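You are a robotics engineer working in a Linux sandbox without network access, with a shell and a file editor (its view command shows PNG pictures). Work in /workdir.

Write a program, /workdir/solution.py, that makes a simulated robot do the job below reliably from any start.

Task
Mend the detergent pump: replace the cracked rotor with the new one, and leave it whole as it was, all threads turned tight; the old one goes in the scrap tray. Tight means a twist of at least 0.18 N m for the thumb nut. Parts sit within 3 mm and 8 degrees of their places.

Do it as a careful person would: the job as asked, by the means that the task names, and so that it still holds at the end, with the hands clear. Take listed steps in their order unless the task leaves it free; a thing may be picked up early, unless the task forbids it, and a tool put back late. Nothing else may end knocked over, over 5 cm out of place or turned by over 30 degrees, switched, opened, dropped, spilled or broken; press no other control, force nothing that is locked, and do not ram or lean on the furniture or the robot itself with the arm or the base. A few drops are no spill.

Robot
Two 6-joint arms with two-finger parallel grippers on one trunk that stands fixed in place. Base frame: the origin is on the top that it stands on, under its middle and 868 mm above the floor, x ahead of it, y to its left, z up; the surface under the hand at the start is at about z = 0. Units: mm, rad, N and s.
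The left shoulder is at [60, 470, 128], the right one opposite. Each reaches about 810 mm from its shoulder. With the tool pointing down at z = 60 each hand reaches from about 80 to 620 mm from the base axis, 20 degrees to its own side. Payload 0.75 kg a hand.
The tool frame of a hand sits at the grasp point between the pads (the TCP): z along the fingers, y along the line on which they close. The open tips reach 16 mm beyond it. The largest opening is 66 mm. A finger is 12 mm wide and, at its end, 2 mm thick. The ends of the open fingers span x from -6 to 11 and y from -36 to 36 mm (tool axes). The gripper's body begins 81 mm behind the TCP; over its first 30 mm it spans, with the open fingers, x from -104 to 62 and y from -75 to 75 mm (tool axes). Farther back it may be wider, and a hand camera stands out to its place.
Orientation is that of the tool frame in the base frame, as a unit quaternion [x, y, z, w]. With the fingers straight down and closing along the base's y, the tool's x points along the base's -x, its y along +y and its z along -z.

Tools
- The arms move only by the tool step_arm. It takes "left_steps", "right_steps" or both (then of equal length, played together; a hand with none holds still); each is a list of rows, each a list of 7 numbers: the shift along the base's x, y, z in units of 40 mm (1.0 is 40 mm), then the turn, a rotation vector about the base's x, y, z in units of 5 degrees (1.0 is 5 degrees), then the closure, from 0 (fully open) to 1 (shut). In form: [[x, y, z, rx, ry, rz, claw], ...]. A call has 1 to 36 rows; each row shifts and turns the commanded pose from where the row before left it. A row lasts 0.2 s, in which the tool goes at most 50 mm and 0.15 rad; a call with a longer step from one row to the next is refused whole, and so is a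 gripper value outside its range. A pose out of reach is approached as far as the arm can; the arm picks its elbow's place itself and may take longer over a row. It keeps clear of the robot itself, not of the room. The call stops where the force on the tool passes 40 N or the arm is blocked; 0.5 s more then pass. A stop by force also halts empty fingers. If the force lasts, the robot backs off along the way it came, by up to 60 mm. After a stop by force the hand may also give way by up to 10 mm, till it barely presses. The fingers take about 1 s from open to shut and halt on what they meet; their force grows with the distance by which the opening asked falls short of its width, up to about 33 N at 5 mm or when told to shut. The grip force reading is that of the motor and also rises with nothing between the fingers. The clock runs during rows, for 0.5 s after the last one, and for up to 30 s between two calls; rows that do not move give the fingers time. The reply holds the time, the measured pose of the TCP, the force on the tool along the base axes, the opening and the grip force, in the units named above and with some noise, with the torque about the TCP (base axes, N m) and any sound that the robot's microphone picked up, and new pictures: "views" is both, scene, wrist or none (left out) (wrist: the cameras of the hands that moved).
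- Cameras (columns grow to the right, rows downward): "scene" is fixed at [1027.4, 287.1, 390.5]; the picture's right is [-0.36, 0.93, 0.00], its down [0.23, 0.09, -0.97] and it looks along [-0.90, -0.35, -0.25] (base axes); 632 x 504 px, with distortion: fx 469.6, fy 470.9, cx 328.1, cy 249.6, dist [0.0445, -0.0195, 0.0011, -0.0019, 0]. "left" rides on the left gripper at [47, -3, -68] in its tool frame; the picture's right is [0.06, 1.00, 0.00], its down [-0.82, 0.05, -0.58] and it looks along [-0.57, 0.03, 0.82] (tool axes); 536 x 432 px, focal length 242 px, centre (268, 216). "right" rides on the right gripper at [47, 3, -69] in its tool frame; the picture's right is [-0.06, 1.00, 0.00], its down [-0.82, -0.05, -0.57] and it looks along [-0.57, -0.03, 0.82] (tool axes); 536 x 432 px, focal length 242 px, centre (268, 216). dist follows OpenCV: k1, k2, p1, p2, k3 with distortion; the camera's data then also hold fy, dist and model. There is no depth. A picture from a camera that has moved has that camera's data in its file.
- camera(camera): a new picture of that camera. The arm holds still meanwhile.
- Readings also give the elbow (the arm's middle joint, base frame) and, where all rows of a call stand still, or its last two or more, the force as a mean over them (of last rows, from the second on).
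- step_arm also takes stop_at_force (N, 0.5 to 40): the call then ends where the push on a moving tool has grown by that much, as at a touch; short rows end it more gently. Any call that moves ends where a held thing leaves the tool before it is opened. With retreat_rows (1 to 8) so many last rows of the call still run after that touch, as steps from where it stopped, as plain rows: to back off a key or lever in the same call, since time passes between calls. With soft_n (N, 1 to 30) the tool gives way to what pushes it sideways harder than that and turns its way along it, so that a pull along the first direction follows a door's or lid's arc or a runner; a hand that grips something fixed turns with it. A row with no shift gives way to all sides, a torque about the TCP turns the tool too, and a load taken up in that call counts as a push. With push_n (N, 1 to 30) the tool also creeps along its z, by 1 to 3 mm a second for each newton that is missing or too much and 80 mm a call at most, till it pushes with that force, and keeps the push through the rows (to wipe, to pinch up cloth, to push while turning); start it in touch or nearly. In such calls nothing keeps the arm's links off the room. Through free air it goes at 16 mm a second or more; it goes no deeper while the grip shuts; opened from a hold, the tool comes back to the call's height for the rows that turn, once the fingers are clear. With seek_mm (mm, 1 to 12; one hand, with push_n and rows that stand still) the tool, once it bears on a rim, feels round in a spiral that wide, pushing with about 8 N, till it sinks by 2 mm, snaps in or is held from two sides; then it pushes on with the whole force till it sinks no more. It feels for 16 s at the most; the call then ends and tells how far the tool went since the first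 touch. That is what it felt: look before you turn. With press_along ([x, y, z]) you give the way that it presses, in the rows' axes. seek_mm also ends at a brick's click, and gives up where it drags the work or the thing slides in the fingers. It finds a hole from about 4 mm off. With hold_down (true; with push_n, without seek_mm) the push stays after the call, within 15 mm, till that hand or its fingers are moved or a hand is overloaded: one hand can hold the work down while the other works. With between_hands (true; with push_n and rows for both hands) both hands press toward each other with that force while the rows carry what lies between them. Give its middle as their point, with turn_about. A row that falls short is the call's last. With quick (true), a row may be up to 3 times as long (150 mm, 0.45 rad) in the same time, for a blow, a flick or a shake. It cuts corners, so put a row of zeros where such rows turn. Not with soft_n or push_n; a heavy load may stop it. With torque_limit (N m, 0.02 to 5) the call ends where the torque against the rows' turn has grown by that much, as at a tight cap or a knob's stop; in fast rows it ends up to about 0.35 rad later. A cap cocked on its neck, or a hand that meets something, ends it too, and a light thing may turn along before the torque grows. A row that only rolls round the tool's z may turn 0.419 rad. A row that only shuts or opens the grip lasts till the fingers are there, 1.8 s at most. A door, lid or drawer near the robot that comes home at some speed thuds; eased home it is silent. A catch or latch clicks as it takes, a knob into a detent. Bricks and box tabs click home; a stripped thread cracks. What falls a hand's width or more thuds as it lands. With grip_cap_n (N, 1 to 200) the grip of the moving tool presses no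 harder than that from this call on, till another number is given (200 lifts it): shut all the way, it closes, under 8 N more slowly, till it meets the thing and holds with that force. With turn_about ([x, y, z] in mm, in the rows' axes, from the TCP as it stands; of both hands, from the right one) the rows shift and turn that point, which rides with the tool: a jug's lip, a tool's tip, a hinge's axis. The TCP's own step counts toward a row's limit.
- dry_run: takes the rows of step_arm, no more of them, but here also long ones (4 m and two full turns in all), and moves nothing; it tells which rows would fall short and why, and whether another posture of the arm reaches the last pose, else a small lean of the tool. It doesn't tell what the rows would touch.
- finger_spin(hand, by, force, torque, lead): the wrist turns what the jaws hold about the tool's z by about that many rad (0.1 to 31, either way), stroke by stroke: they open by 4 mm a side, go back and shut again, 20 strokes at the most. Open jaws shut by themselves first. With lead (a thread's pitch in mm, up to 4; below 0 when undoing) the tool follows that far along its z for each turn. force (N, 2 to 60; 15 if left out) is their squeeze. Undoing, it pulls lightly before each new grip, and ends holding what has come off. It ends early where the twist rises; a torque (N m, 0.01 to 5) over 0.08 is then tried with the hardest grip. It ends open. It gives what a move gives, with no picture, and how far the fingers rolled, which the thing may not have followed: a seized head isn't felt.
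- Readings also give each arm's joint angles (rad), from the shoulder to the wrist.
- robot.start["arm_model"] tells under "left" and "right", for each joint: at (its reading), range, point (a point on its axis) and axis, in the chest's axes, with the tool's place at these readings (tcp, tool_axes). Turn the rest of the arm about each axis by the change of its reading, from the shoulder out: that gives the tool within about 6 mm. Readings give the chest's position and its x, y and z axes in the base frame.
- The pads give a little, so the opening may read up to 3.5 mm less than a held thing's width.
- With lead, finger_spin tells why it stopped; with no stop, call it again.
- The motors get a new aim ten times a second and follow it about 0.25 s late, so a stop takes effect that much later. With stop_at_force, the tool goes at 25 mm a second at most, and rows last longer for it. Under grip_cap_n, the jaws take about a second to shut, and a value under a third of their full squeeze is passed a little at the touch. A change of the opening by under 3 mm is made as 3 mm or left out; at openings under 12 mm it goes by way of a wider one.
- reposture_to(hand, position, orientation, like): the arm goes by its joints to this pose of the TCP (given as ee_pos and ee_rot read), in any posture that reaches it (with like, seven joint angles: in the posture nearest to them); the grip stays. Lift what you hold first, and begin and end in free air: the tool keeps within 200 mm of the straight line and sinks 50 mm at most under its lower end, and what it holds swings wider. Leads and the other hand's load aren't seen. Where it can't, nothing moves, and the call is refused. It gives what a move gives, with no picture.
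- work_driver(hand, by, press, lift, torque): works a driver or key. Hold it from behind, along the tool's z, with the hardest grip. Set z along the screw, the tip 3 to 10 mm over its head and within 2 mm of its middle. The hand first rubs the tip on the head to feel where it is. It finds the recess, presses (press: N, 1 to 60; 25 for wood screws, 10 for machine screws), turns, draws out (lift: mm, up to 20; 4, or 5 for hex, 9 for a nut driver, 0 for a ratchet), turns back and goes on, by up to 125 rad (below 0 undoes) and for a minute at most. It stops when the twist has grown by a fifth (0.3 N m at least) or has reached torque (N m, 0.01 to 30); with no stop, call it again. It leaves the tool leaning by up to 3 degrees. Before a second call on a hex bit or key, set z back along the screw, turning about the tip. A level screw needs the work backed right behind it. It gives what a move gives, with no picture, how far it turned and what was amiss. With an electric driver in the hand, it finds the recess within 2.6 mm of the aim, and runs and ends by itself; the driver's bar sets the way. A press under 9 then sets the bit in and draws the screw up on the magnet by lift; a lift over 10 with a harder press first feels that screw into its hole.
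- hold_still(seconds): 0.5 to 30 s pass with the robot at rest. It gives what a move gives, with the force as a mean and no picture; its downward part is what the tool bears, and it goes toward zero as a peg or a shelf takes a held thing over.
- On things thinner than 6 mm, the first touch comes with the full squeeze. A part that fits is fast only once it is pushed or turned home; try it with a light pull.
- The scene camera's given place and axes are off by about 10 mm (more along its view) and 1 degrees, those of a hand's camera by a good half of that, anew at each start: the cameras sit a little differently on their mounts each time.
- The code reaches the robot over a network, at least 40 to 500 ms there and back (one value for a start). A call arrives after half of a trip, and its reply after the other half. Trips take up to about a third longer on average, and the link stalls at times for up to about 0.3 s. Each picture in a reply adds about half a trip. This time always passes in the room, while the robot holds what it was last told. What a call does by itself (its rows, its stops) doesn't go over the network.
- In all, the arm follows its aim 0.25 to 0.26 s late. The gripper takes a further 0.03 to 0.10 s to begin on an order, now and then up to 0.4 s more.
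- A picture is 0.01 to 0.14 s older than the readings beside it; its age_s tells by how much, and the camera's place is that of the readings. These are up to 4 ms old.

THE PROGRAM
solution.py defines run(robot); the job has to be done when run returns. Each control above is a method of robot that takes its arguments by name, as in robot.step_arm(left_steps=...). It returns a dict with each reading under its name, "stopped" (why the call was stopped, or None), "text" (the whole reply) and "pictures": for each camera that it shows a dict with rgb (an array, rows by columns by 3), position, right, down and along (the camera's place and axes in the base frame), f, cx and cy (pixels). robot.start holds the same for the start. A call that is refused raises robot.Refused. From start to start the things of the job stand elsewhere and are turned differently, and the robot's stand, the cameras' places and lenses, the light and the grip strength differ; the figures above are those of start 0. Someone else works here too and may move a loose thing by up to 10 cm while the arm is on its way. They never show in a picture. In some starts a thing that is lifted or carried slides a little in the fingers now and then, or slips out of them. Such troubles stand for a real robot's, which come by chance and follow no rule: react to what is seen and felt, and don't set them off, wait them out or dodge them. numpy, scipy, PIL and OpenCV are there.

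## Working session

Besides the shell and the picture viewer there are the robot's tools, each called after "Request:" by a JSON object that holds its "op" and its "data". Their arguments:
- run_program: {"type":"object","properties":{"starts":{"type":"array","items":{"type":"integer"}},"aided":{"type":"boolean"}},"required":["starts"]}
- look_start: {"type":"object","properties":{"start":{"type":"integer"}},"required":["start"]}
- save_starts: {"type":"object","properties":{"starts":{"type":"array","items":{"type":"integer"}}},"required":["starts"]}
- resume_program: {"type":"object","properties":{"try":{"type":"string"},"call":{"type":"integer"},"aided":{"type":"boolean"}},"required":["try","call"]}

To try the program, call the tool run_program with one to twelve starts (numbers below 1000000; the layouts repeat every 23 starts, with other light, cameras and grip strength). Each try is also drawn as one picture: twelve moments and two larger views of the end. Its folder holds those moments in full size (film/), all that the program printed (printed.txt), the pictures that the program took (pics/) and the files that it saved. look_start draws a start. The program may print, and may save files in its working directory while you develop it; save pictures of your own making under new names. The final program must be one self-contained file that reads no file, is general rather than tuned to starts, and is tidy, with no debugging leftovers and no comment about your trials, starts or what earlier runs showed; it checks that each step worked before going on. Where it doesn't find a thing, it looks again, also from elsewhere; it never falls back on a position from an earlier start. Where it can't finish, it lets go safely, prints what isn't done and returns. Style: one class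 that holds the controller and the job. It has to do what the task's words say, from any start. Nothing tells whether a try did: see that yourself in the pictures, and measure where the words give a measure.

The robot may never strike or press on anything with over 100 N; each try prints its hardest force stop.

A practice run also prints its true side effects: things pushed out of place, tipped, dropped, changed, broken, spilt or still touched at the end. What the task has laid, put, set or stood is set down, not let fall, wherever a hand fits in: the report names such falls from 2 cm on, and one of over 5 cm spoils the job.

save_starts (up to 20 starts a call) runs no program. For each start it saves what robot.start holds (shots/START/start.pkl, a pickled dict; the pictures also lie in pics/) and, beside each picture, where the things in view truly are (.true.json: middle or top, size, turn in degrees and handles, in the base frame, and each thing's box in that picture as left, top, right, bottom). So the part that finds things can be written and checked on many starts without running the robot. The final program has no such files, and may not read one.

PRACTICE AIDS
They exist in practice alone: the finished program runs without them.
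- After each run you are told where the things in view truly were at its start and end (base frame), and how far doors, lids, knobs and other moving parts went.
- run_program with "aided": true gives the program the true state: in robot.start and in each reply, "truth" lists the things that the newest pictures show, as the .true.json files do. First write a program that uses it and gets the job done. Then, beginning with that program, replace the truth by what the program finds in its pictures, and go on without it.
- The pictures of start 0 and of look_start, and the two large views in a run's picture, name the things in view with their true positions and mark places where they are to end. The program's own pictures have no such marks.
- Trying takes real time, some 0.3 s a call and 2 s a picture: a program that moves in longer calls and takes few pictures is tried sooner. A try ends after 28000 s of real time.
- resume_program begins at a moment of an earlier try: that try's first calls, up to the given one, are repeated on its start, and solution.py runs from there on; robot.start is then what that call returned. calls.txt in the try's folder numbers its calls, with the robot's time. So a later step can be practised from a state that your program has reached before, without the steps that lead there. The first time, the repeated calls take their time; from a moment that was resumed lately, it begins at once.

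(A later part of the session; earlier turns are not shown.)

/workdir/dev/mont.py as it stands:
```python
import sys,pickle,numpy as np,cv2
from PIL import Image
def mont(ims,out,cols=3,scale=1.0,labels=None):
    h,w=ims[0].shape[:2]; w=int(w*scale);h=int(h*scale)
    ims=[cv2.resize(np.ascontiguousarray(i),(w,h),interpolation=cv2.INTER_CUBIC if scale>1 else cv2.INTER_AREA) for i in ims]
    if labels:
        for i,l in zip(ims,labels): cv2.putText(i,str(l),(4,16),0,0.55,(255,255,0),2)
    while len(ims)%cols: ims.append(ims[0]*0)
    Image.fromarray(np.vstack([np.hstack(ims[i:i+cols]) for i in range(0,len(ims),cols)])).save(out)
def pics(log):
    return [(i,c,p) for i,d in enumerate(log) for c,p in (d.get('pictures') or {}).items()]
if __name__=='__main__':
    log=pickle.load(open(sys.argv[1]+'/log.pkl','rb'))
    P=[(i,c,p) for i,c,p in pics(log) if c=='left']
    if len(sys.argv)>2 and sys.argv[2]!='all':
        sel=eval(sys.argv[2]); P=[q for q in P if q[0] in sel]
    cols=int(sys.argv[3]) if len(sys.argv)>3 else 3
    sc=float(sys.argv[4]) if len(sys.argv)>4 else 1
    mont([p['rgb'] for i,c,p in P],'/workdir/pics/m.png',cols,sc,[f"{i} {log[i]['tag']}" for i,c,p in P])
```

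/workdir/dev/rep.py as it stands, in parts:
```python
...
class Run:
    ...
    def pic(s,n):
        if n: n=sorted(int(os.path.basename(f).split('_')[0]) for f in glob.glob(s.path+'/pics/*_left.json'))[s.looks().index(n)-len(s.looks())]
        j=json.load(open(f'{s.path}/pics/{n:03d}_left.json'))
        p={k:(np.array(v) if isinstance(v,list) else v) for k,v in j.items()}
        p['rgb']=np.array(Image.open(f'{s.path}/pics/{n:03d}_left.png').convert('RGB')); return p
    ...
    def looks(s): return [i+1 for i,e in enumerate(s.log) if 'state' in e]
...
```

```bash
cd /workdir/runs && for s in 2 4 5 7 11 13 19; do echo == $s; grep -E "!!" 014_start$s/notes.txt | grep -i "torque" | cut -c1-250; done; grep -h "!!" 013_start4/notes.txt 013_start6/notes.txt | cut -c1-250; cat ../dev/rep.py ../dev/dbg.py
```

```text
== 2
 359  472.9    !! ['stopped in row 6 (left hand): the torque grew by the amount asked; the commanded pose is now the measured one']
== 4
== 5
== 7
== 11
 360  546.0    !! ['stopped in row 7 (left hand): the torque grew by the amount asked; the commanded pose is now the measured one']
== 13
== 19
 365  514.0    !! ['stopped in row 7 (left hand): the torque grew by the amount asked; the commanded pose is now the measured one']
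 430  773.5    !! stopped in row 22 (left hand): the torque grew by the amount asked; the commanded pose is now the measured one ['stopped in row 22 (left hand): the torque grew by the amount asked; the commanded pose is now the measured one']
 532  956.7    !! stopped in row 22 (left hand): the torque grew by the amount asked; the commanded pose is now the measured one ['stopped in row 22 (left hand): the torque grew by the amount asked; the commanded pose is now the measured one']
 431  673.1    !! stopped in row 13 (left hand): the torque grew by the amount asked; the commanded pose is now the measured one ['stopped in row 13 (left hand): the torque grew by the amount asked; the commanded pose is now the measured one']
 532  830.7    !! stopped in row 21 (left hand): the torque grew by the amount asked; the commanded pose is now the measured one ['stopped in row 21 (left hand): the torque grew by the amount asked; the commanded pose is now the measured one']
from dbg import *
import importlib, json, glob, os
import sol as M; from sol import *
from PIL import Image
class Run:
        s.path=path if path.startswith('/') else '/workdir/runs/'+path
        s.d=pickle.load(open(s.path+'/log.pkl','rb')); s.log=s.d['log']
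        s.start=dict(s.d['start']); s.start['pictures']={'left':s.pic(0)} if 'arm_model' in s.start else {}
        s.off=s.d.get('offset',0)
    def pic(s,n):
        if n: n=sorted(int(os.path.basename(f).split('_')[0]) for f in glob.glob(s.path+'/pics/*_left.json'))[s.looks().index(n)-len(s.looks())]
        j=json.load(open(f'{s.path}/pics/{n:03d}_left.json'))
        p={k:(np.array(v) if isinstance(v,list) else v) for k,v in j.items()}
        p['rgb']=np.array(Image.open(f'{s.path}/pics/{n:03d}_left.png').convert('RGB')); return p
    def fresh(s):
        if 'snaps' not in s.d: return PumpRepair(s)
        import copy
        j=PumpRepair.__new__(PumpRepair); j.__dict__.update(copy.deepcopy(s.d['snaps'][min(s.d['snaps'])]),robot=s,log=[],snaps={}); return j
    def looks(s): return [i+1 for i,e in enumerate(s.log) if 'state' in e]
    def job(s,n,after=False):
        e=s.log[n-1]; j=s.fresh(); j.note=lambda *a:None
        j.reading=dict(e); j.reading['pictures']={'left':s.pic(n)}
        j.state=e['state_after' if after and 'state_after' in e else 'state'].copy(); j.doubt=e['doubt'].copy(); j.gains=s.d['gains']
        j.rotor,j.has_cover,j.nuts_on=e['flags']; j.rotor='old rotor' if j.rotor is True else j.rotor; j.held,j.hold,j.loose=e['held'],e['hold'],e['loose']
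        j.camera_known=j.pump_known=True; j.joints=j.solve(j.read_pose())
        v=make_view(j.reading['pictures']['left'],j.gains)
        v['hidden']=silhouettes(v,finger_shape(j.reading['left_width']),inverse(j.mount()))
        if j.held: v['hidden']+=silhouettes(v,THINGS[j.held]['shape'],inverse(j.mount())@j.hold)
        v['camera']=j.hand()@j.mount()
        return j,v
    def truth(s,n=None):
        t=s.d['start'].get('truth') if n is None else s.log[n-1].get('truth')
        return t
import sys; sys.path.insert(0,'/workdir/dev')
import pickle, numpy as np, cv2
from mont import mont
np.set_printoptions(suppress=True,linewidth=180,precision=2)
def draw(M,rgb,view,items=None,sc=2,crop=None):
    im=cv2.resize(rgb,None,fx=sc,fy=sc,interpolation=cv2.INTER_CUBIC)
    P=lambda p:tuple(int(round((a+.5)*sc-.5)) for a in p)
    for shape,frame,hidden,*_ in (items if items is not None else view['debug'][-1:]):
        for poly in M.silhouettes(view,[s for s in shape if s[1]],frame):
            for p in poly[::3]: pass
        s,e,n,vis=M.match_shape(view,shape,frame,hidden,2)
        for pts,ch in shape:
            if ch:
                for p in M.outline(view,pts,frame)[1]: cv2.circle(im,P(p),0 if sc<3 else 1,(255,0,0),-1)
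        u=M.project(view,M.carried(frame,s)); r=np.abs(((u-e)*n).sum(1))
        for p,rr in zip(u,r): cv2.circle(im,P(p),1,(0,255,0) if rr<.7 else (255,255,0),-1)
    if crop:
        c=M.project(view,frame[None,:3,3])[0]*sc
        im=cv2.getRectSubPix(im,(crop*sc,crop*sc),(float(round(c[0])),float(round(c[1]))))
    return im
```

```bash
cd /workdir && grep -n -A22 "def turn_nut" dev/job_v1.py | cut -c1-200; grep -n -A32 "def fit_nut" dev/job_v1.py | cut -c1-200; awk '$1>=424 && $1<=440' runs/013_start4/notes.txt | grep -v -E "pump|move" | cut -c1-200
```

```text
654:    def turn_nut(self, stud, angle, depth=0.0, **options):
655-        """Turns the held nut along its thread; returns how far the wrist went."""
656-        before = self.joints[5]
657-        if depth:
658-            self.drive(self.rest + self.pressing(depth))
659-        advance = PITCH * angle / (2 * np.pi)
660-        self.rest = self.rest + np.linalg.solve(self.forward(self.joints)[1], (0, 0, advance, 0, 0, 0))
661-        self.rest[5] += angle
662-        self.drive(self.rest + self.pressing(depth), **options)
663-        self.nuts_on[stud] += PITCH * (self.joints[5] - before) / (2 * np.pi)
664-        self.note('  turned', self.joints[5] - before, 'of', angle, 'T', self.reading['left_ft_torque'], 'F', self.reading['left_contact_force'], 'w', self.reading['left_width'], self.show(self.ha
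665-        return self.joints[5] - before
666-
667-    def nut_is_free(self):
668-        """Tries the held nut with a light pull."""
669-        rest, height = self.rest, self.hand()[2, 3]
670-        self.drive(rest + self.pressing(-11), pace=5)
671-        self.drive(self.command)
672-        self.drive(self.command)
673-        self.note('  pull: rise', self.hand()[2, 3] - height, 'F', self.reading['left_contact_force'], self.reading.get('left_mean force'))  #D
674-        if self.reading['left_contact_force'][2] > -5.5:
675-            self.rest = self.command
676-            return True
712:    def fit_nut(self, stud):
713-        if stud not in self.nuts_on:
714-            self.start_nut(stud)
715-        else:
716-            self.go_over_nut(stud, ROLL_RANGE)
717-        for _ in range(12):
718-            self.take_nut(stud, ROLL_RANGE, 25)
719-            slow = self.nuts_on[stud] < 1.6
720-            self.turn_nut(stud, -2 * ROLL_RANGE, depth=3, roll_pace=0.2 if slow else 0.41, torque_limit=0.2)
721-            if self.reading['stopped']:
722-                break
723-            self.release()
724-        for _ in range(6):  #D
725-            self.turn_nut(stud, -0.025)  #D
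726-        self.release()
727-        self.note('final nut height', self.nut_height(self.look(), stud))  #D
728-        self.rise(30)
729-
730-    # ------------------------------------------------------------ the cover and the rotors
731-
732-    def lift_off(self, name, place, height):
733-        """Takes a part straight up off the pump."""
734-        turns = (0, np.pi)
735-        hold = min((self.nominal_hold(name, turn) for turn in turns),
736-                   key=lambda hold: abs(self.joints_for(place @ inverse(hold))[5]))
737-        self.set_fingers(THINGS[name]['opening'])
738-        self.travel(raised(place @ inverse(hold), 50))
739-        self.look()
740-        self.move(raised(place @ inverse(hold), 22), tolerance=1.5)
741-        self.look()
742-        self.grip(name, place, hold)
743-        for step in (6, 13, height):
744-            self.touch(raised(place @ inverse(hold), step), pace=5)
 425  762.1     measure nut [  0.07 -42.05  75.18   0.03   0.03  -0.  ] 58 0.87
 428  766.6     fingers 0 -> 24.7 22.5
 428  766.6   nut -42 height 1.18
 430  773.5    !! stopped in row 22 (left hand): the torque grew by the amount asked; the commanded pose is now the measured one ['stopped in row 22 (left hand): the torque grew by the amount asked; t
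 430  773.5   turned -4.03 of -5.7 T [0.09, 0.11, -0.24] F [0.7, 0.1, 1.5] w 24.3 [  -0.23  -40.97   95.08    0.62   -0.32 -121.21]
 431  774.7   turned -0. of -0.03 T [0.22, 0.11, 0.25] F [-3.1, 0.6, 0.8] w 24.3 [  -0.23  -40.97   95.08    0.56   -0.22 -121.31]
 432  775.9   turned -0.02 of -0.03 T [0.14, 0.21, 0.28] F [-3.5, 0.6, 2.7] w 24.3 [  -0.23  -40.97   95.08    0.37   -0.32 -122.4 ]
 433  777.1   turned -0.02 of -0.03 T [0.14, 0.21, 0.27] F [-4.2, -0.2, 3.2] w 24.3 [  -0.23  -40.97   95.08    0.38   -0.31 -123.57]
 434  778.4   turned -0.03 of -0.03 T [0.15, 0.12, 0.29] F [-4.3, 0.6, 3.0] w 24.3 [  -0.23  -40.97   95.18    0.34   -0.45 -125.11]
 435  779.6   turned -0.02 of -0.03 T [0.03, 0.02, 0.33] F [-3.9, 0.4, -1.0] w 24.3 [  -0.23  -40.97   95.08    0.24   -0.49 -126.4 ]
 436  780.9   turned -0.03 of -0.03 T [-0.09, 0.0, 0.34] F [-4.1, 2.5, 0.3] w 24.3 [  -0.23  -40.97   95.18    0.35   -0.42 -128.19]
 438  783.6     fingers 44 -> 44.3 0.
 439  784.9     measure nut [  0.05 -41.98  74.47  -0.01   0.03   0.  ] 52 0.81
 439  784.9 final nut height 0.47
 440  786.6 STEP fit_nut 42
```

```bash
cd /workdir/runs && for s in 4 13; do echo == $s; awk '$1>=345' 014_start$s/notes.txt | grep -E "turned|nut height|pull|  nut|!!" | cut -c1-200; done
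```

```text
== 4
 359  647.8   turned -5.68 of -5.7 T [0.03, -0.07, 0.01] F [1.8, 0.3, 7.3] w 24.1 [  0.41 -42.19 100.67   0.06  -0.48 144.46]
 361  650.9   pull: rise 0.1 F [-0.4, 1.2, -9.7]
 369  664.5   nut first nut height 6.01 [ 0.48  0.   19.3 ]
 370  669.4   turned -5.69 of -5.7 T [0.08, -0.14, 0.05] F [0.5, 0.9, 0.7] w 24.3 [ -0.11 -41.43  98.52   0.2    0.07 144.06]
 377  681.8   nut first nut height 5.12 [ 0.42  0.   19.79]
 378  686.2   turned -5.69 of -5.7 T [0.12, -0.07, 0.07] F [-0.6, 1.2, 3.0] w 24.5 [  0.09 -41.65  98.61   0.59   0.02 143.94]
 385  698.1   nut first nut height 4.28 [-0.1   0.   18.93]
 386  703.3   turned -5.69 of -5.7 T [0.04, -0.02, 0.09] F [-1.3, 0.6, 1.5] w 24.7 [  0.01 -41.75  96.32   0.09  -0.07 144.2 ]
 393  715.5   nut first nut height 3.37 [-0.8   0.   19.04]
 394  721.6   turned -5.69 of -5.7 T [0.0, 0.01, 0.03] F [-0.9, -0.7, 1.5] w 24.8 [  0.75 -42.19  95.51   0.06  -0.34 143.91]
 401  734.3   nut first nut height 2.54 [-0.44  0.   19.67]
 402  739.9   turned -5.68 of -5.7 T [0.08, -0.1, 0.03] F [-0.6, 0.3, 4.0] w 25. [  0.74 -42.29  95.22   0.17  -0.51 143.77]
 409  752.2   nut first nut height 1.65 [ 0.49  0.   19.92]
 410  762.6   turned -5.69 of -5.7 T [-0.2, -0.16, 0.19] F [11.5, -13.5, -3.7] w 19.1 [  9.64 -48.05  95.57  -1.61  -1.52 144.33]
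 417  775.2   nut first nut height 0.9 [ 1.21  0.   18.94]
 418  779.3    !! ['stopped in row 15 (left hand): the held thing left the tool; the commanded pose is now the measured one']
 418  779.3   turned -2.53 of -5.7 T [0.05, 0.02, -0.05] F [0.3, 0.2, 0.1] w 0. [-15.65 -30.36  93.84   3.33   2.43 -35.58]
 426  790.7   nut first nut height 0.94 [-0.34  0.   19.84]
 427  792.2   turned -0.04 of -0.05 T [-0.04, -0.03, 0.14] F [0.4, 1.2, -0.1] w 24.5 [ -0.36 -41.49  94.78   0.22  -0.09 -55.59]
 428  793.6   turned -0.04 of -0.05 T [-0.06, 0.05, 0.2] F [-0.3, 3.1, -0.2] w 24.1 [ -0.57 -40.79  94.78   0.3    0.03 -57.89]
 430  796.6   turned -0.05 of -0.05 T [-0.05, 0.09, 0.31] F [0.4, 1.4, -0.5] w 24.1 [ -0.92 -40.7   94.29   0.39   0.26 -60.8 ]
 431  798.0   turned -0.04 of -0.05 T [0.09, 0.08, 0.32] F [-0.8, 0.7, 1.2] w 24.1 [ -0.72 -41.    94.29   0.36   0.18 -63.32]
 433  801.0   turned -0.04 of -0.05 T [0.02, -0.01, 0.38] F [0.0, 0.5, 0.6] w 24.1 [ -0.87 -40.5   94.9    0.35   0.26 -66.15]
 434  802.4   turned -0.05 of -0.05 T [-0.04, -0.05, 0.45] F [-0.4, 2.1, -0.3] w 24.1 [ -0.87 -40.4   94.9    0.38   0.29 -69.13]
 438  807.7 final nut height 0.97
 465  855.1   turned -5.67 of -5.7 T [0.11, 0.08, 0.02] F [0.1, 1.4, 9.6] w 24.7 [ -0.44  41.89  98.76   0.24  -0.7  154.45]
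 467  858.2   pull: rise 0.2 F [-0.1, 0.1, -11.4]
 475  872.2   nut second nut height 5.81 [ 0.04  0.   20.2 ]
 476  876.2   turned -5.69 of -5.7 T [0.19, 0.07, 0.06] F [-0.6, 1.2, 6.0] w 24.3 [  0.04  41.95  98.91   0.52   0.62 154.11]
 483  888.2   nut second nut height 4.92 [-0.09  0.   20.08]
 484  892.6   turned -5.69 of -5.7 T [0.17, 0.01, 0.06] F [-1.1, -0.2, 7.7] w 24.3 [  0.1   42.12  97.41   0.49   0.39 153.93]
 493  906.9   nut second nut height 4.23 [ 0.68  0.   20.35]
 494  910.9   turned -5.68 of -5.7 T [0.05, 0.21, 0.04] F [-1.6, 1.7, 5.9] w 24.5 [ -0.46  42.01  97.28   0.26   0.47 154.61]
 502  924.2   nut second nut height 3.58 [-0.33  0.   20.17]
 503  928.6   turned -5.69 of -5.7 T [0.1, -0.06, 0.04] F [-1.1, -0.3, 4.3] w 24.8 [ -0.25  41.62  96.55   0.4    0.27 153.89]
 510  940.7   nut second nut height 2.67 [-0.77  0.   19.68]
 511  945.2   turned -5.68 of -5.7 T [0.12, -0.01, 0.06] F [3.0, -3.3, 0.6] w 24.8 [  0.66  41.64  94.95   0.18   0.09 154.14]
 518  957.8   nut second nut height 2. [ 0.68  0.   20.87]
 519  962.2   turned -5.68 of -5.7 T [0.03, -0.07, 0.16] F [19.2, -14.5, -0.8] w 14.9 [ 13.47  36.62  96.57  -1.23  -2.06 155.27]
 526  975.1   nut second nut height 1.06 [ 1.12  0.   20.2 ]
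 527  978.7    !! ['stopped in row 12 (left hand): the held thing left the tool; the commanded pose is now the measured one']
 527  978.7   turned -2.01 of -5.7 T [0.06, 0.02, -0.02] F [-1.1, 0.7, 1.9] w 0. [-18.9   40.26  94.07   0.25   3.65   4.82]
 534  989.3   nut second nut height 1.21 [ 1.23  0.   19.86]
 535  990.7   turned -0.04 of -0.05 T [0.1, 0.04, 0.42] F [-1.7, -0.3, 1.6] w 24.3 [  0.73  41.13  95.07  -0.23  -0.18 -45.12]
 536  992.1   turned -0.04 of -0.05 T [-0.03, 0.15, 0.45] F [-0.3, -0.5, 0.5] w 24.3 [  0.74  41.03  95.07  -0.26  -0.24 -47.64]
 538  995.0   turned -0.05 of -0.05 T [0.08, -0.01, 0.52] F [0.3, -0.2, -0.7] w 24.5 [  0.5   41.07  95.33  -0.28   0.06 -50.65]
 539  996.4   turned -0.05 of -0.05 T [0.1, 0.06, 0.5] F [-0.6, 0.1, 2.3] w 24.5 [  0.6   40.88  95.33  -0.47  -0.05 -53.32]
 541  999.3   turned -0.04 of -0.05 T [0.0, -0.05, 0.48] F [-1.3, 0.9, -1.0] w 24.7 [  0.45  41.    95.04  -0.38   0.13 -56.17]
 542 1000.7   turned -0.05 of -0.05 T [0.01, 0.1, 0.39] F [-0.7, -0.9, -0.7] w 24.7 [  0.56  40.8   95.04  -0.41   0.09 -59.19]
 544 1003.6   turned -0.05 of -0.05 T [0.1, 0.06, 0.38] F [-1.4, 0.2, 1.3] w 24.8 [  0.42  41.01  94.97  -0.46   0.19 -62.36]
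 545 1005.0   turned -0.05 of -0.05 T [0.07, -0.03, 0.38] F [0.5, -1.8, 0.0] w 24.8 [  0.52  40.82  94.97  -0.5    0.15 -65.09]
 547 1007.9   turned -0.04 of -0.05 T [0.0, -0.08, 0.27] F [-0.1, 0.3, -0.5] w 24.8 [  0.29  41.19  94.99  -0.38   0.12 -67.92]
 548 1009.4   turned -0.06 of -0.05 T [0.05, 0.11, 0.27] F [-0.8, -1.1, 2.1] w 24.7 [  0.39  40.79  94.99  -0.59   0.06 -71.14]
 550 1012.3   turned -0.05 of -0.05 T [-0.06, 0.05, 0.26] F [1.8, 1.0, -0.3] w 24.7 [  0.12  41.17  95.    -0.47   0.01 -74.03]
 551 1013.7   turned -0.05 of -0.05 T [-0.12, 0.19, 0.08] F [1.5, 1.0, -0.7] w 24.3 [ -0.19  41.57  95.1   -0.29   0.09 -77.05]
 553 1016.6   turned -0.04 of -0.05 T [0.08, -0.08, 0.28] F [1.3, 0.4, -0.6] w 24.1 [  0.08  41.51  95.11  -0.44   0.1  -79.72]
 554 1018.1   turned -0.04 of -0.05 T [0.06, 0.0, 0.43] F [-1.5, 0.9, 0.9] w 24.1 [  0.09  41.31  95.11  -0.51   0.22 -82.08]
 556 1020.9   turned -0.05 of -0.05 T [-0.01, -0.05, 0.5] F [0.8, 0.3, 1.0] w 24.3 [ -0.13  41.59  95.19  -0.51   0.27 -84.99]
 557 1022.3   turned -0.04 of -0.05 T [0.03, -0.03, 0.56] F [-0.5, 1.4, 2.6] w 24.3 [ -0.24  41.88  95.19  -0.4    0.24 -87.42]
 561 1028.0 final nut height 1.35
== 13
 354  516.8   turned -5.69 of -5.7 T [0.02, 0.07, 0.04] F [-1.5, 3.0, 8.0] w 24.1 [  0.61 -42.33  98.46   0.18   0.08 152.02]
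 356  519.3   pull: rise 0. F [-1.9, 0.6, -16.2]
 364  530.3   nut first nut height 5.31 [-0.16  0.   19.18]
 365  535.3   turned -5.69 of -5.7 T [-0.11, 0.16, 0.07] F [0.9, 0.5, 1.0] w 24.4 [  0.66 -42.    97.79  -0.08  -0.01 152.47]
 372  545.8   nut first nut height 4.47 [-1.49  0.   21.08]
 373  549.9   turned -5.68 of -5.7 T [-0.16, 0.1, 0.06] F [2.2, -0.7, 2.1] w 24.4 [  1.58 -42.4   98.16  -0.34  -0.37 153.05]
 380  560.4   nut first nut height 3.56 [-1.29  0.   21.6 ]
 381  564.5   turned -5.67 of -5.7 T [-0.07, 0.09, 0.03] F [1.4, -0.8, 4.4] w 24.6 [  1.44 -42.33  97.78   0.03  -0.63 152.66]
 388  574.6   nut first nut height 2.73 [-0.57  0.   19.97]
 389  579.9   turned -5.68 of -5.7 T [-0.12, 0.01, 0.04] F [0.8, -0.5, 1.0] w 24.9 [  0.61 -42.11  95.79   0.21  -0.24 152.37]
 396  589.9   nut first nut height 1.78 [ 0.35  0.   19.36]
 397  597.5   turned -5.69 of -5.7 T [-0.09, 0.08, 0.05] F [0.0, -0.3, 3.8] w 25. [  0.16 -41.62  94.34   0.04   0.02 152.01]
 405  608.4   nut first nut height 1.04 [-0.37  0.   20.18]
 406  617.3   turned -5.69 of -5.7 T [0.01, -0.04, 0.19] F [16.9, -15.2, -2.4] w 14.6 [ 12.56 -47.51  96.62  -1.48  -2.35 152.68]
 413  627.9   nut first nut height 0.26 [-0.19  0.   20.3 ]
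 414  632.0    !! ['stopped in row 15 (left hand): the held thing left the tool; the commanded pose is now the measured one']
 414  632.0   turned -2.69 of -5.7 T [0.0, 0.0, 0.03] F [-0.2, 0.6, 2.1] w 0. [-15.18 -30.93  93.36   2.56   2.96 -36.43]
 421  639.5   nut first nut height 1.35 [-0.3   0.   19.41]
 422  640.6   turned -0.03 of -0.05 T [0.01, 0.01, 0.22] F [-1.0, 1.5, 0.3] w 24.2 [ -0.16 -41.67  94.76  -0.13   0.06 -46.28]
 423  641.7   turned -0.05 of -0.05 T [0.01, 0.0, 0.35] F [-1.0, 1.1, -0.5] w 24.1 [ -0.16 -41.77  94.86  -0.02   0.16 -49.15]
 425  644.0   turned -0.04 of -0.05 T [-0.02, 0.13, 0.43] F [-0.4, -0.4, 0.1] w 24.2 [  0.14 -41.93  95.1   -0.12   0.07 -51.66]
 426  645.1   turned -0.06 of -0.05 T [-0.03, 0.01, 0.49] F [0.3, 0.2, 0.0] w 24.2 [  0.04 -41.83  95.1   -0.11   0.22 -54.74]
 428  647.3   turned -0.04 of -0.05 T [0.05, -0.07, 0.48] F [-0.3, -0.1, 0.7] w 24.3 [  0.17 -41.78  95.36  -0.13   0.09 -57.34]
 429  648.5   turned -0.04 of -0.05 T [-0.07, 0.04, 0.56] F [-1.3, 1.9, 0.1] w 24.3 [  0.17 -41.68  95.46  -0.08   0.09 -59.85]
 433  652.6 final nut height 0.85
 461  693.1   turned -5.67 of -5.7 T [-0.19, 0.02, 0.04] F [1.8, 0.4, 5.8] w 24.8 [ -0.27  42.19  99.14   0.46  -1.02 163.88]
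 463  695.5   pull: rise 0.1 F [-0.5, 0.3, -22.6]
 472  708.0   nut second nut height 6.26 [ 1.34  0.   18.21]
 473  712.5   turned -5.69 of -5.7 T [-0.2, -0.04, 0.04] F [-1.3, 1.8, -0.4] w 24.8 [ -1.39  42.53  97.78   0.31   0.71 164.08]
 480  723.0   nut second nut height 5.62 [ 0.81  0.   21.53]
 481  727.1   turned -5.68 of -5.7 T [-0.22, 0.04, 0.08] F [-3.7, 3.8, 11.0] w 24.4 [ -0.64  42.27  99.95   0.47   0.3  164.42]
 488  737.2   nut second nut height 4.71 [ 0.09  0.   19.3 ]
 489  741.0   turned -5.69 of -5.7 T [-0.12, 0.12, 0.05] F [-2.4, 1.5, 4.3] w 24.3 [  0.28  42.18  97.21   0.     0.3  164.54]
 496  751.5   nut second nut height 3.76 [ 0.09  0.   18.33]
 497  756.4   turned -5.69 of -5.7 T [-0.21, -0.02, 0.08] F [0.8, -0.8, -0.7] w 24.5 [  0.32  42.24  95.59  -0.03   0.05 164.43]
 504  766.9   nut second nut height 2.94 [ 0.27  0.   18.38]
 505  770.6   turned -5.69 of -5.7 T [-0.18, 0.14, 0.05] F [0.7, -0.6, 0.6] w 24.7 [ -0.18  42.31  94.52  -0.49   0.12 164.76]
 512  780.1   nut second nut height 2.19 [ 0.69  0.   21.04]
 513  784.3   turned -5.67 of -5.7 T [0.1, -0.01, 0.34] F [7.3, -4.3, 0.0] w 24.3 [  4.98  40.98  94.63  -0.11  -0.51 165.14]
 521  795.8   nut second nut height 1.62 [-0.85  0.   20.29]
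 522  799.5    !! ['stopped in row 11 (left hand): the held thing left the tool; the commanded pose is now the measured one']
 522  799.5   turned -1.83 of -5.7 T [0.0, -0.03, -0.01] F [-0.9, 0.2, 1.8] w 0. [-17.23  33.98  94.61  -1.16   2.94  25.47]
 529  808.1   nut second nut height 1.66 [-0.41  0.   20.71]
 530  809.3   turned -0.03 of -0.05 T [-0.08, -0.08, 0.36] F [0.2, 0.5, 0.2] w 24.8 [ -0.6   42.43  96.37  -0.12  -0.11 -34.59]
 531  810.4   turned -0.06 of -0.05 T [-0.04, 0.05, 0.34] F [-0.3, -0.2, -0.3] w 24.9 [ -0.6   42.53  96.37  -0.03   0.01 -37.74]
 533  812.6   turned -0.04 of -0.05 T [-0.06, 0.05, 0.32] F [-0.7, -0.2, -0.2] w 24.8 [ -0.53  42.51  96.43  -0.15  -0.04 -40.45]
 534  813.8   turned -0.06 of -0.05 T [-0.07, 0.05, 0.28] F [-0.2, 0.8, -0.4] w 24.7 [ -0.53  42.51  96.43  -0.21   0.01 -43.54]
 536  816.0   turned -0.04 of -0.05 T [-0.02, 0.07, 0.21] F [-1.7, -0.1, 1.1] w 24.6 [  0.27  42.32  95.89  -0.17  -0.16 -46.44]
 537  817.3   turned -0.05 of -0.05 T [-0.19, 0.06, 0.19] F [-0.6, 1.4, 0.3] w 24.3 [  0.27  42.42  95.89  -0.27  -0.21 -49.31]
 539  819.8   turned -0.04 of -0.05 T [-0.07, 0.07, 0.3] F [0.5, -0.7, 0.7] w 24.2 [  0.31  42.57  95.74  -0.19  -0.16 -51.79]
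 540  821.0   turned -0.05 of -0.05 T [-0.05, 0.08, 0.38] F [0.5, 0.2, 1.8] w 24.2 [  0.31  42.47  95.74  -0.3   -0.2  -54.51]
 542  823.3   turned -0.03 of -0.05 T [-0.08, 0.04, 0.47] F [-0.5, -0.3, 0.8] w 24.2 [  0.43  42.35  95.93  -0.28  -0.25 -57.1 ]
 543  824.4   turned -0.05 of -0.05 T [-0.07, -0.03, 0.55] F [-1.3, 0.6, 1.3] w 24.3 [  0.33  42.55  95.93  -0.23  -0.24 -60.19]
 545  826.6   turned -0.04 of -0.05 T [-0.06, 0.01, 0.5] F [-1.1, 1.0, 2.4] w 24.4 [  0.06  42.87  95.59  -0.23  -0.14 -63.13]
 546  827.8   turned -0.05 of -0.05 T [-0.09, -0.05, 0.51] F [-2.5, 2.6, 1.8] w 24.5 [ -0.05  43.47  95.59  -0.13  -0.03 -65.76]
 548  830.0   turned -0.04 of -0.05 T [-0.12, 0.12, 0.46] F [-1.3, 3.5, 2.8] w 24.6 [  0.01  43.72  95.84  -0.1   -0.1  -68.68]
 549  831.1   turned -0.06 of -0.05 T [0.09, -0.07, 0.46] F [-3.2, 2.6, 6.1] w 24.7 [ -0.    44.12  96.24  -0.23   0.03 -71.64]
 551  833.4   turned -0.04 of -0.05 T [-0.04, -0.02, 0.34] F [-3.2, 2.6, 6.1] w 24.4 [ -0.12  44.98  95.42  -0.22  -0.16 -74.63]
 552  834.5   turned -0.06 of -0.05 T [0.01, 0.09, 0.29] F [-1.9, 4.1, 5.1] w 24.2 [ -0.03  45.68  95.52  -0.15  -0.15 -77.72]
 556  838.8 final nut height 1.48
```

```bash
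cd /workdir/runs && p(){ awk -v a=$2 -v b=$3 '$1>=a && $1<=b' 014_start$1/notes.txt | cut -c1-175; echo; }; p 5 258 265; p 5 322 331; p 9 203 212; p 19 392 400; p 22 292 301
```

```text
 258  391.2       move [-97.68 -34.19  30.64   0.01  -0.03 -13.15] miss [-0.7   1.4  -1.03] [0.22 0.02 0.14] lag [ -5.06  11.92   3.05   0.95 -33.03   7.97] F [-1.8, 1.2, -0.7
 259  392.1       move [-97.68 -34.19  30.64   0.01  -0.03 -13.15] miss [-0.4  -0.6   0.27] [0.02 0.28 0.14] lag [ -5.06  11.97   0.38   2.08 -32.52   7.97] F [0.2, 0.8, -0.2]
 261  393.9     fingers 0 -> 13.4 33.2
 262  395.0       move [-97.87 -35.09  50.91  -0.1    0.16 -13.01] miss [ 0.7  0.6 -1.6] [0.47 0.05 0.24] lag [ -5.06  11.97   2.51  -1.05 -35.3    8.74] F [0.0, 0.4, -1.3]
 263  395.9     hold new rotor [ 2.43  0.   31.28] [(59, (1.0), [-0.4, 0.1, -0.4], [0.1, -0.2, -0.1]), (59, (1.0), [-0.3, 0.1, -0.8], [0.0, -1.2, 0.0])]
 263  395.9     pump 82 0.56 err [ 0.11  1.25 -1.61] [ 1.77 -1.25 -1.76] hand [-96.96 -35.12  49.39   0.2    0.09 -12.7 ]
 264  397.8    !! ['stopped in row 5 (left hand): the held thing left the tool; the commanded pose is now the measured one']
 264  397.8 FAILED fit_rotor the arm was stopped: stopped in row 5 (left hand): the held thing left the tool; the commanded pose is now the measured one

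 322  469.2     pump 59 0.88 err [-0.36 -0.69 -1.64] [ 1.82 -1.13 -1.48] hand [  -1.54 -146.38   63.06   -0.23   -0.2   179.98]
 322  469.2     measure cover [   0.66 -149.44    1.13   -0.01    0.02  -90.08] 120 0.83
 323  470.2       move [  -2.33 -149.44   35.13   -0.01    0.02  179.92] miss [-0.67 -1.15  1.53] [-0.34 -0.09  0.06] lag [ -2.56   9.07 -18.3    3.89 -11.72   9.22] F [0.8, 0
 324  471.1     pump 32 0.94 err [ 0.27 -0.71 -1.73] [ 1.82 -1.13 -1.5 ] hand [  -2.36 -150.51   36.07   -0.35   -0.08  179.95]
 324  471.1     measure cover [   0.54 -149.63    1.13   -0.01    0.06  -89.98] 122 0.81
 325  472.6       move [  -2.45 -149.63   18.63   -0.01    0.06 -179.98] miss [ 1.63  1.2  -0.34] [-0.11 -0.01 -0.05] lag [ -3.63  11.44 -19.08   2.69  -9.72   9.22] F [0.1, -
 326  473.7       move [  -2.45 -149.63   18.63   -0.01    0.06 -179.98] miss [ 0.33  0.7  -0.14] [ 0.   -0.01 -0.04] lag [ -0.82  11.94 -20.75   2.69  -7.6   12.88] F [-1.0, 
 328  476.0     fingers 0 -> 55. 33.2
 329  477.2       move [  -2.33 -148.92   38.6     0.11    0.04 -179.79] miss [-1.   1.1 -5.3] [0.58 0.44 0.24] lag [ -0.03  12.59 -22.19   2.79  -6.79  14.12] F [0.5, 0.3, -2
 330  477.9    !! ['stopped in row 1 (left hand): the held thing left the tool; the commanded pose is now the measured one']
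 330  477.9 FAILED fit_cover the arm was stopped: stopped in row 1 (left hand): the held thing left the tool; the commanded pose is now the measured one

 204  344.1     fingers 0 -> 55.9 33.
 205  345.6     touch [ -0.   -3.   87.5   0.   -0.  -90. ] 0. miss [ 0.65 -0.09 -7.55] [ 0.04 -0.05 -0.03] F [4.9, -6.8, -20.3]
 206  346.8     touch [ -0.   -3.   94.5   0.   -0.  -90. ] 0. miss [ 0.25  0.71 -1.25] [0.28 0.   0.3 ] F [0.6, -1.8, -2.9]
 207  348.2     touch [ -0.   -3.  107.5   0.   -0.  -90. ] 0. miss [-0.85  0.91 -1.35] [0.55 0.39 0.32] F [-0.1, -0.3, -2.5]
 208  349.3     hold cover [ 3.07  0.   15.74] [(69, (0.82), [0.1, 0.1, 0.3], [-0.0, 0.1, -0.1]), (77, (0.91), [0.6, 0.4, 1.6], [0.1, -1.8, 0.3])]
 208  349.3     pump 0 0. err [-1.08  0.35 -2.34] [ 2.1  -3.34 -6.68] hand [ -0.1   -2.12 106.56   0.54   0.25 -89.62]
 209  350.5       move [ -0.1   -2.12 121.06   0.54   0.25 -89.62] miss [-0.3  1.1 -2. ] [0.5  0.28 0.18] lag [ -0.26   9.49  -5.67   4.37 -19.42   5.28] F [-0.5, 0.3, -2.2]
 210  353.0    !! ['stopped in row 9 (left hand): the held thing left the tool; the commanded pose is now the measured one']
 210  353.0 FAILED remove_cover the arm was stopped: stopped in row 9 (left hand): the held thing left the tool; the commanded pose is now the measured one
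 212  355.8     fingers 66 -> 65.9 0.1

 392  542.9     pump 0 0. err [ 0.05 -0.04 -1.77] [ 0.29 -0.95 -2.67] hand [102.38   0.38  40.33   0.06  -0.03  -0.21]
 392  542.9     measure second nut [104.32   0.34   1.06   0.     0.    30.  ] 55 0.98
 393  544.5       move [104.32   0.34  21.06   0.     0.     0.  ] miss [-0.44  0.25 -0.13] [-0.29 -0.25  0.13] lag [  8.97   5.1    4.75  -8.73 -32.42  12.98] F [-0.1, -1.1, 
 395  546.8     fingers 0 -> 24.3 32.8
 396  547.9       move [102.57   1.78  40.93   0.07   0.2    0.13] miss [-0.9  0.8 -3.1] [0.47 0.56 0.12] lag [  9.16   7.95  -0.15  -9.53 -26.36  12.28] F [-0.7, 0.5, -1.1]
 397  548.8     hold second nut [-1.81  0.   19.87] [(46, (0.88), [0.3, -0.1, 0.2], [-0.0, -0.2, 0.0]), (45, (0.87), [0.1, -0.1, 0.3], [-0.0, -1.2, 0.0])]
 397  548.8     pump 0 0. err [ 0.05 -0.03 -1.76] [ 0.29 -0.95 -2.67] hand [102.37   1.78  38.34   0.3    0.53   0.37]
 398  550.6       move [102.37   1.78 125.04   0.3    0.53   0.37] miss [ 1.9 -0.5 -1.7] [0.12 0.11 0.  ] lag [  9.16   2.45   1.07  -9.53 -29.77  11.26] F [1.1, -0.1, -1.7]
 399  551.9    !! ['heard: thud', 'stopped in row 4 (left hand): the held thing left the tool; the commanded pose is now the measured one']
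 399  551.9 FAILED fit_nut the arm was stopped: stopped in row 4 (left hand): the held thing left the tool; the commanded pose is now the measured one

 292  401.2       move [  56.95 -149.73   33.96   -0.      0.02 -179.66] miss [-0.67  0.39  1.32] [-0.12  0.06 -0.3 ] lag [  3.07  -8.72  15.32  -3.14 -30.67   5.6 ] F [-0.3, 
 293  402.0     pump 9 0.53 err [-2.01 -0.04  2.14] [-0.99 -1.39 -3.83] hand [  54.02 -149.03   34.94    0.16    0.21 -179.6 ]
 293  402.0     measure cover [  60.07 -149.76   -0.34   -0.      0.03  -89.63] 76 0.66
 294  403.3       move [  57.08 -149.78   17.16   -0.      0.03 -179.63] miss [-0.38  0.86 -0.18] [0.23 0.15 0.13] lag [  3.07  -5.84  13.36  -3.14 -30.76   9.2 ] F [0.5, -0.5
 296  405.4     fingers 0 -> 55. 32.9
 297  406.5       move [  56.7  -149.43   36.58   -0.01    0.07 -179.61] miss [-0.7  0.5 -5.6] [0.7  0.32 0.  ] lag [  3.07  -6.06  13.25  -3.56 -33.27   8.33] F [-0.2, 0.7, -
 298  407.4     hold cover [ 3.39  0.   16.91] [(12, (0.13), [0.2, 0.0, 0.6], [0.0, 0.0, -0.0]), (60, (0.6), [0.2, -0.2, 6.1], [-0.0, -0.5, -0.0])]
 298  407.4     pump 10 0.45 err [-2.07 -0.03  2.08] [-0.99 -1.4  -3.83] hand [  54.87 -149.82   33.58    0.27    0.31 -179.48]
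 299  409.1       move [  56.9  -149.82  128.01    0.23    0.29 -179.61] miss [ 0.3  -2.1  -2.34] [0. 0. 0.] lag [  3.07 -14.61  15.11  -3.56 -34.62   7.81] F [-0.2, 0.1, -1.8
 300  412.4    !! ['stopped in row 12 (left hand): the held thing left the tool; the commanded pose is now the measured one']
 300  412.4 FAILED fit_cover the arm was stopped: stopped in row 12 (left hand): the held thing left the tool; the commanded pose is now the measured one
```

View /workdir/runs/014_start9/film.png

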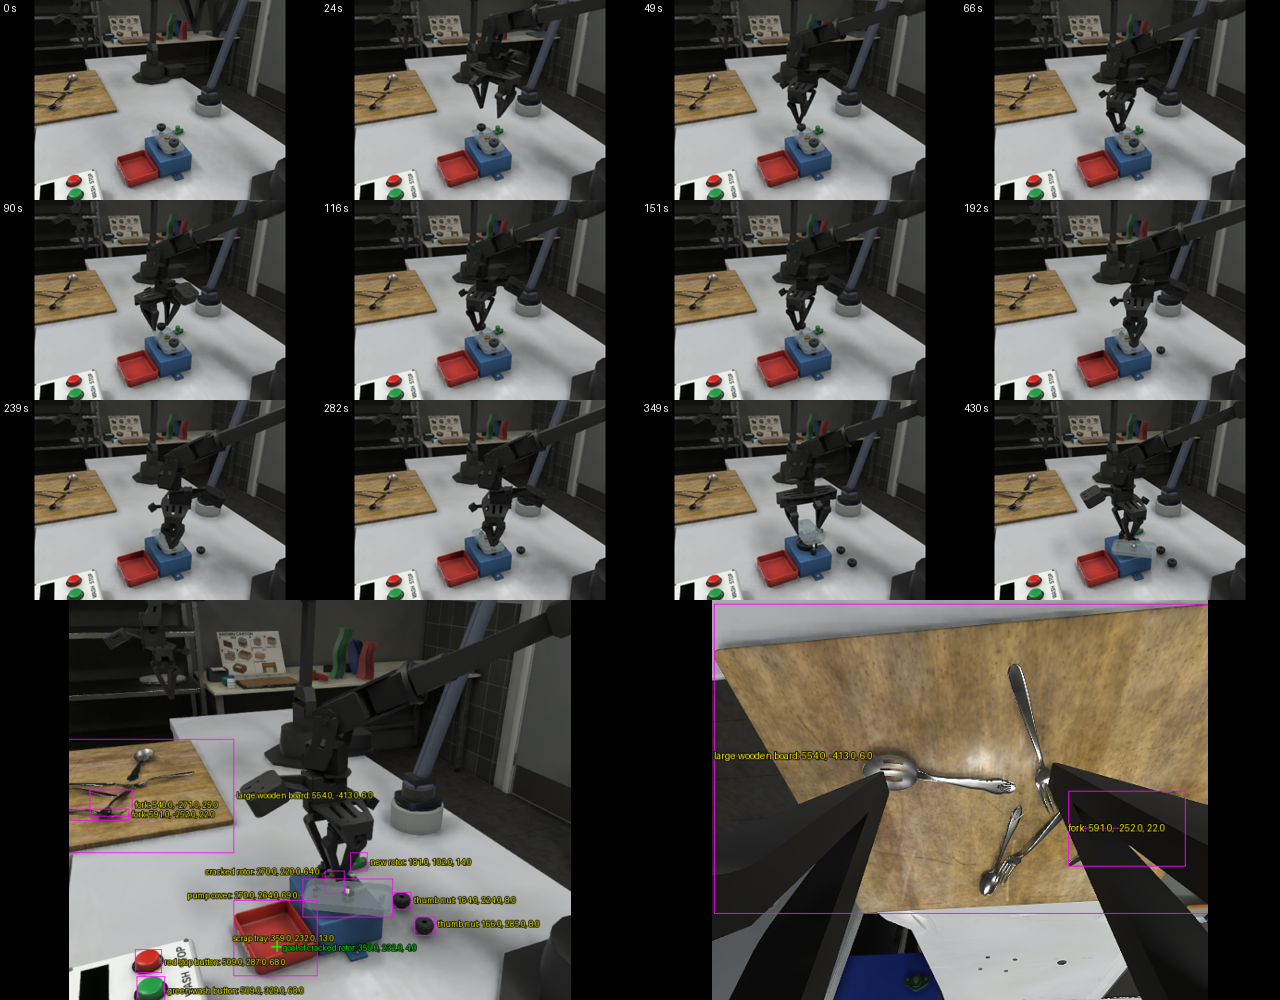

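```bash
cd /workdir/dev && cat mont.py && cat > v1.py <<'E'
from rep import *
ims=[]
for run,a,k in (('014_start9',210,3),('014_start22',300,3),('014_start5',330,3)):
    R=Run(run); L=[n for n in R.looks() if n>a][:k]; print(run,L)
    ims+=[R.pic(n)['rgb'] for n in L]
mont(ims,3,'/workdir/dev/m.png')
E
python3 v1.py; cd ../runs; awk '$1>=300 && $1<=310' 014_start22/notes.txt | grep -v move | cut -c1-175;  awk '$1>=330 && $1<=358' 014_start5/notes.txt | grep -v -E "move|pump" | cut -c1-175 | head -50
```

```text
import sys,pickle,numpy as np,cv2
from PIL import Image
def mont(ims,out,cols=3,scale=1.0,labels=None):
    h,w=ims[0].shape[:2]; w=int(w*scale);h=int(h*scale)
    ims=[cv2.resize(np.ascontiguousarray(i),(w,h),interpolation=cv2.INTER_CUBIC if scale>1 else cv2.INTER_AREA) for i in ims]
    if labels:
        for i,l in zip(ims,labels): cv2.putText(i,str(l),(4,16),0,0.55,(255,255,0),2)
    while len(ims)%cols: ims.append(ims[0]*0)
    Image.fromarray(np.vstack([np.hstack(ims[i:i+cols]) for i in range(0,len(ims),cols)])).save(out)
def pics(log):
    return [(i,c,p) for i,d in enumerate(log) for c,p in (d.get('pictures') or {}).items()]
if __name__=='__main__':
    log=pickle.load(open(sys.argv[1]+'/log.pkl','rb'))
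    P=[(i,c,p) for i,c,p in pics(log) if c=='left']
    if len(sys.argv)>2 and sys.argv[2]!='all':
        sel=eval(sys.argv[2]); P=[q for q in P if q[0] in sel]
    cols=int(sys.argv[3]) if len(sys.argv)>3 else 3
    sc=float(sys.argv[4]) if len(sys.argv)>4 else 1
    mont([p['rgb'] for i,c,p in P],'/workdir/pics/m.png',cols,sc,[f"{i} {log[i]['tag']}" for i,c,p in P])
014_start9 [215, 217, 219]
014_start22 [304, 306, 308]
014_start5 [335, 337, 339]
 300  412.4    !! ['stopped in row 12 (left hand): the held thing left the tool; the commanded pose is now the measured one']
 300  412.4 FAILED fit_cover the arm was stopped: stopped in row 12 (left hand): the held thing left the tool; the commanded pose is now the measured one
 302  414.9     fingers 66 -> 65.6 0.1
 304  417.5     pump 189 0.94 err [0.38 0.18 2.08] [-1.07 -1.46 -3.78] hand [ -5.15  12.33 259.98   0.01   0.31 -55.65]
 306  419.5     pump 150 0.9 err [1.62 1.76 1.63] [-0.81 -1.64 -3.78] hand [ 16.43  70.98 269.73   0.11  -0.29 -44.29]
 308  422.5     pump 3 0.43 err [ 0.32 -0.3   1.34] [-1.09 -1.47 -3.91] hand [  58.79 -141.36  268.14   -0.01    0.15  -59.83]
 310  425.2     pump 112 0.73 err [-3.1  -1.01  0.34] [-1.33 -0.89 -3.83] hand [-135.87  -86.29  269.54   -0.56    0.61  -85.12]
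 330  477.9    !! ['stopped in row 1 (left hand): the held thing left the tool; the commanded pose is now the measured one']
 330  477.9 FAILED fit_cover the arm was stopped: stopped in row 1 (left hand): the held thing left the tool; the commanded pose is now the measured one
 332  480.5     fingers 66 -> 65.9 0.1
 347  506.1     measure cover [ 67.93 -55.76  -0.     0.    -0.   -52.15] 4 0.36
 347  506.1     measure cover [ 78.93 -61.74   0.06   0.    -0.   -25.3 ] 3 0.18
 347  506.1     measure cover [ 57.76 -47.34  -0.07   0.     0.    57.07] 3 0.27
 347  506.1     measure cover [ 57.92 -49.97  -0.06   0.     0.   100.39] 4 0.57
 351  513.8 FAILED fit_cover the cover was not found
 351  513.8 STEP fit_cover
 353  517.2     measure cover [  -2.4  -148.15    2.37   -0.02   -0.    -90.49] 84 0.84
 353  517.2 pick cover [  -2.4  -148.15    2.37   -0.02   -0.    -90.49] room 25.41
 356  520.8     measure cover [  -2.04 -149.23    0.95   -0.02    0.04  -89.89] 118 0.85
 358  522.9     measure cover [  -0.22 -149.9     0.33   -0.02    0.1   -89.59] 92 0.61Traceback (most recent call last):
  File "/workdir/dev/v1.py", line 6, in <module>
    mont(ims,3,'/workdir/dev/m.png')
    ~~~~^^^^^^^^^^^^^^^^^^^^^^^^^^^^
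  File "/workdir/dev/mont.py", line 8, in mont
    while len(ims)%cols: ims.append(ims[0]*0)
          ~~~~~~~~^~~~~
TypeError: unsupported operand type(s) for %: 'int' and 'str'
```

```bash
cd /workdir/dev && sed -i "s#mont(ims,3,'/workdir/dev/m.png')#mont(ims,'/workdir/dev/m.png',3)#" v1.py && python3 v1.py
```

```text
014_start9 [215, 217, 219]
014_start22 [304, 306, 308]
014_start5 [335, 337, 339]
```

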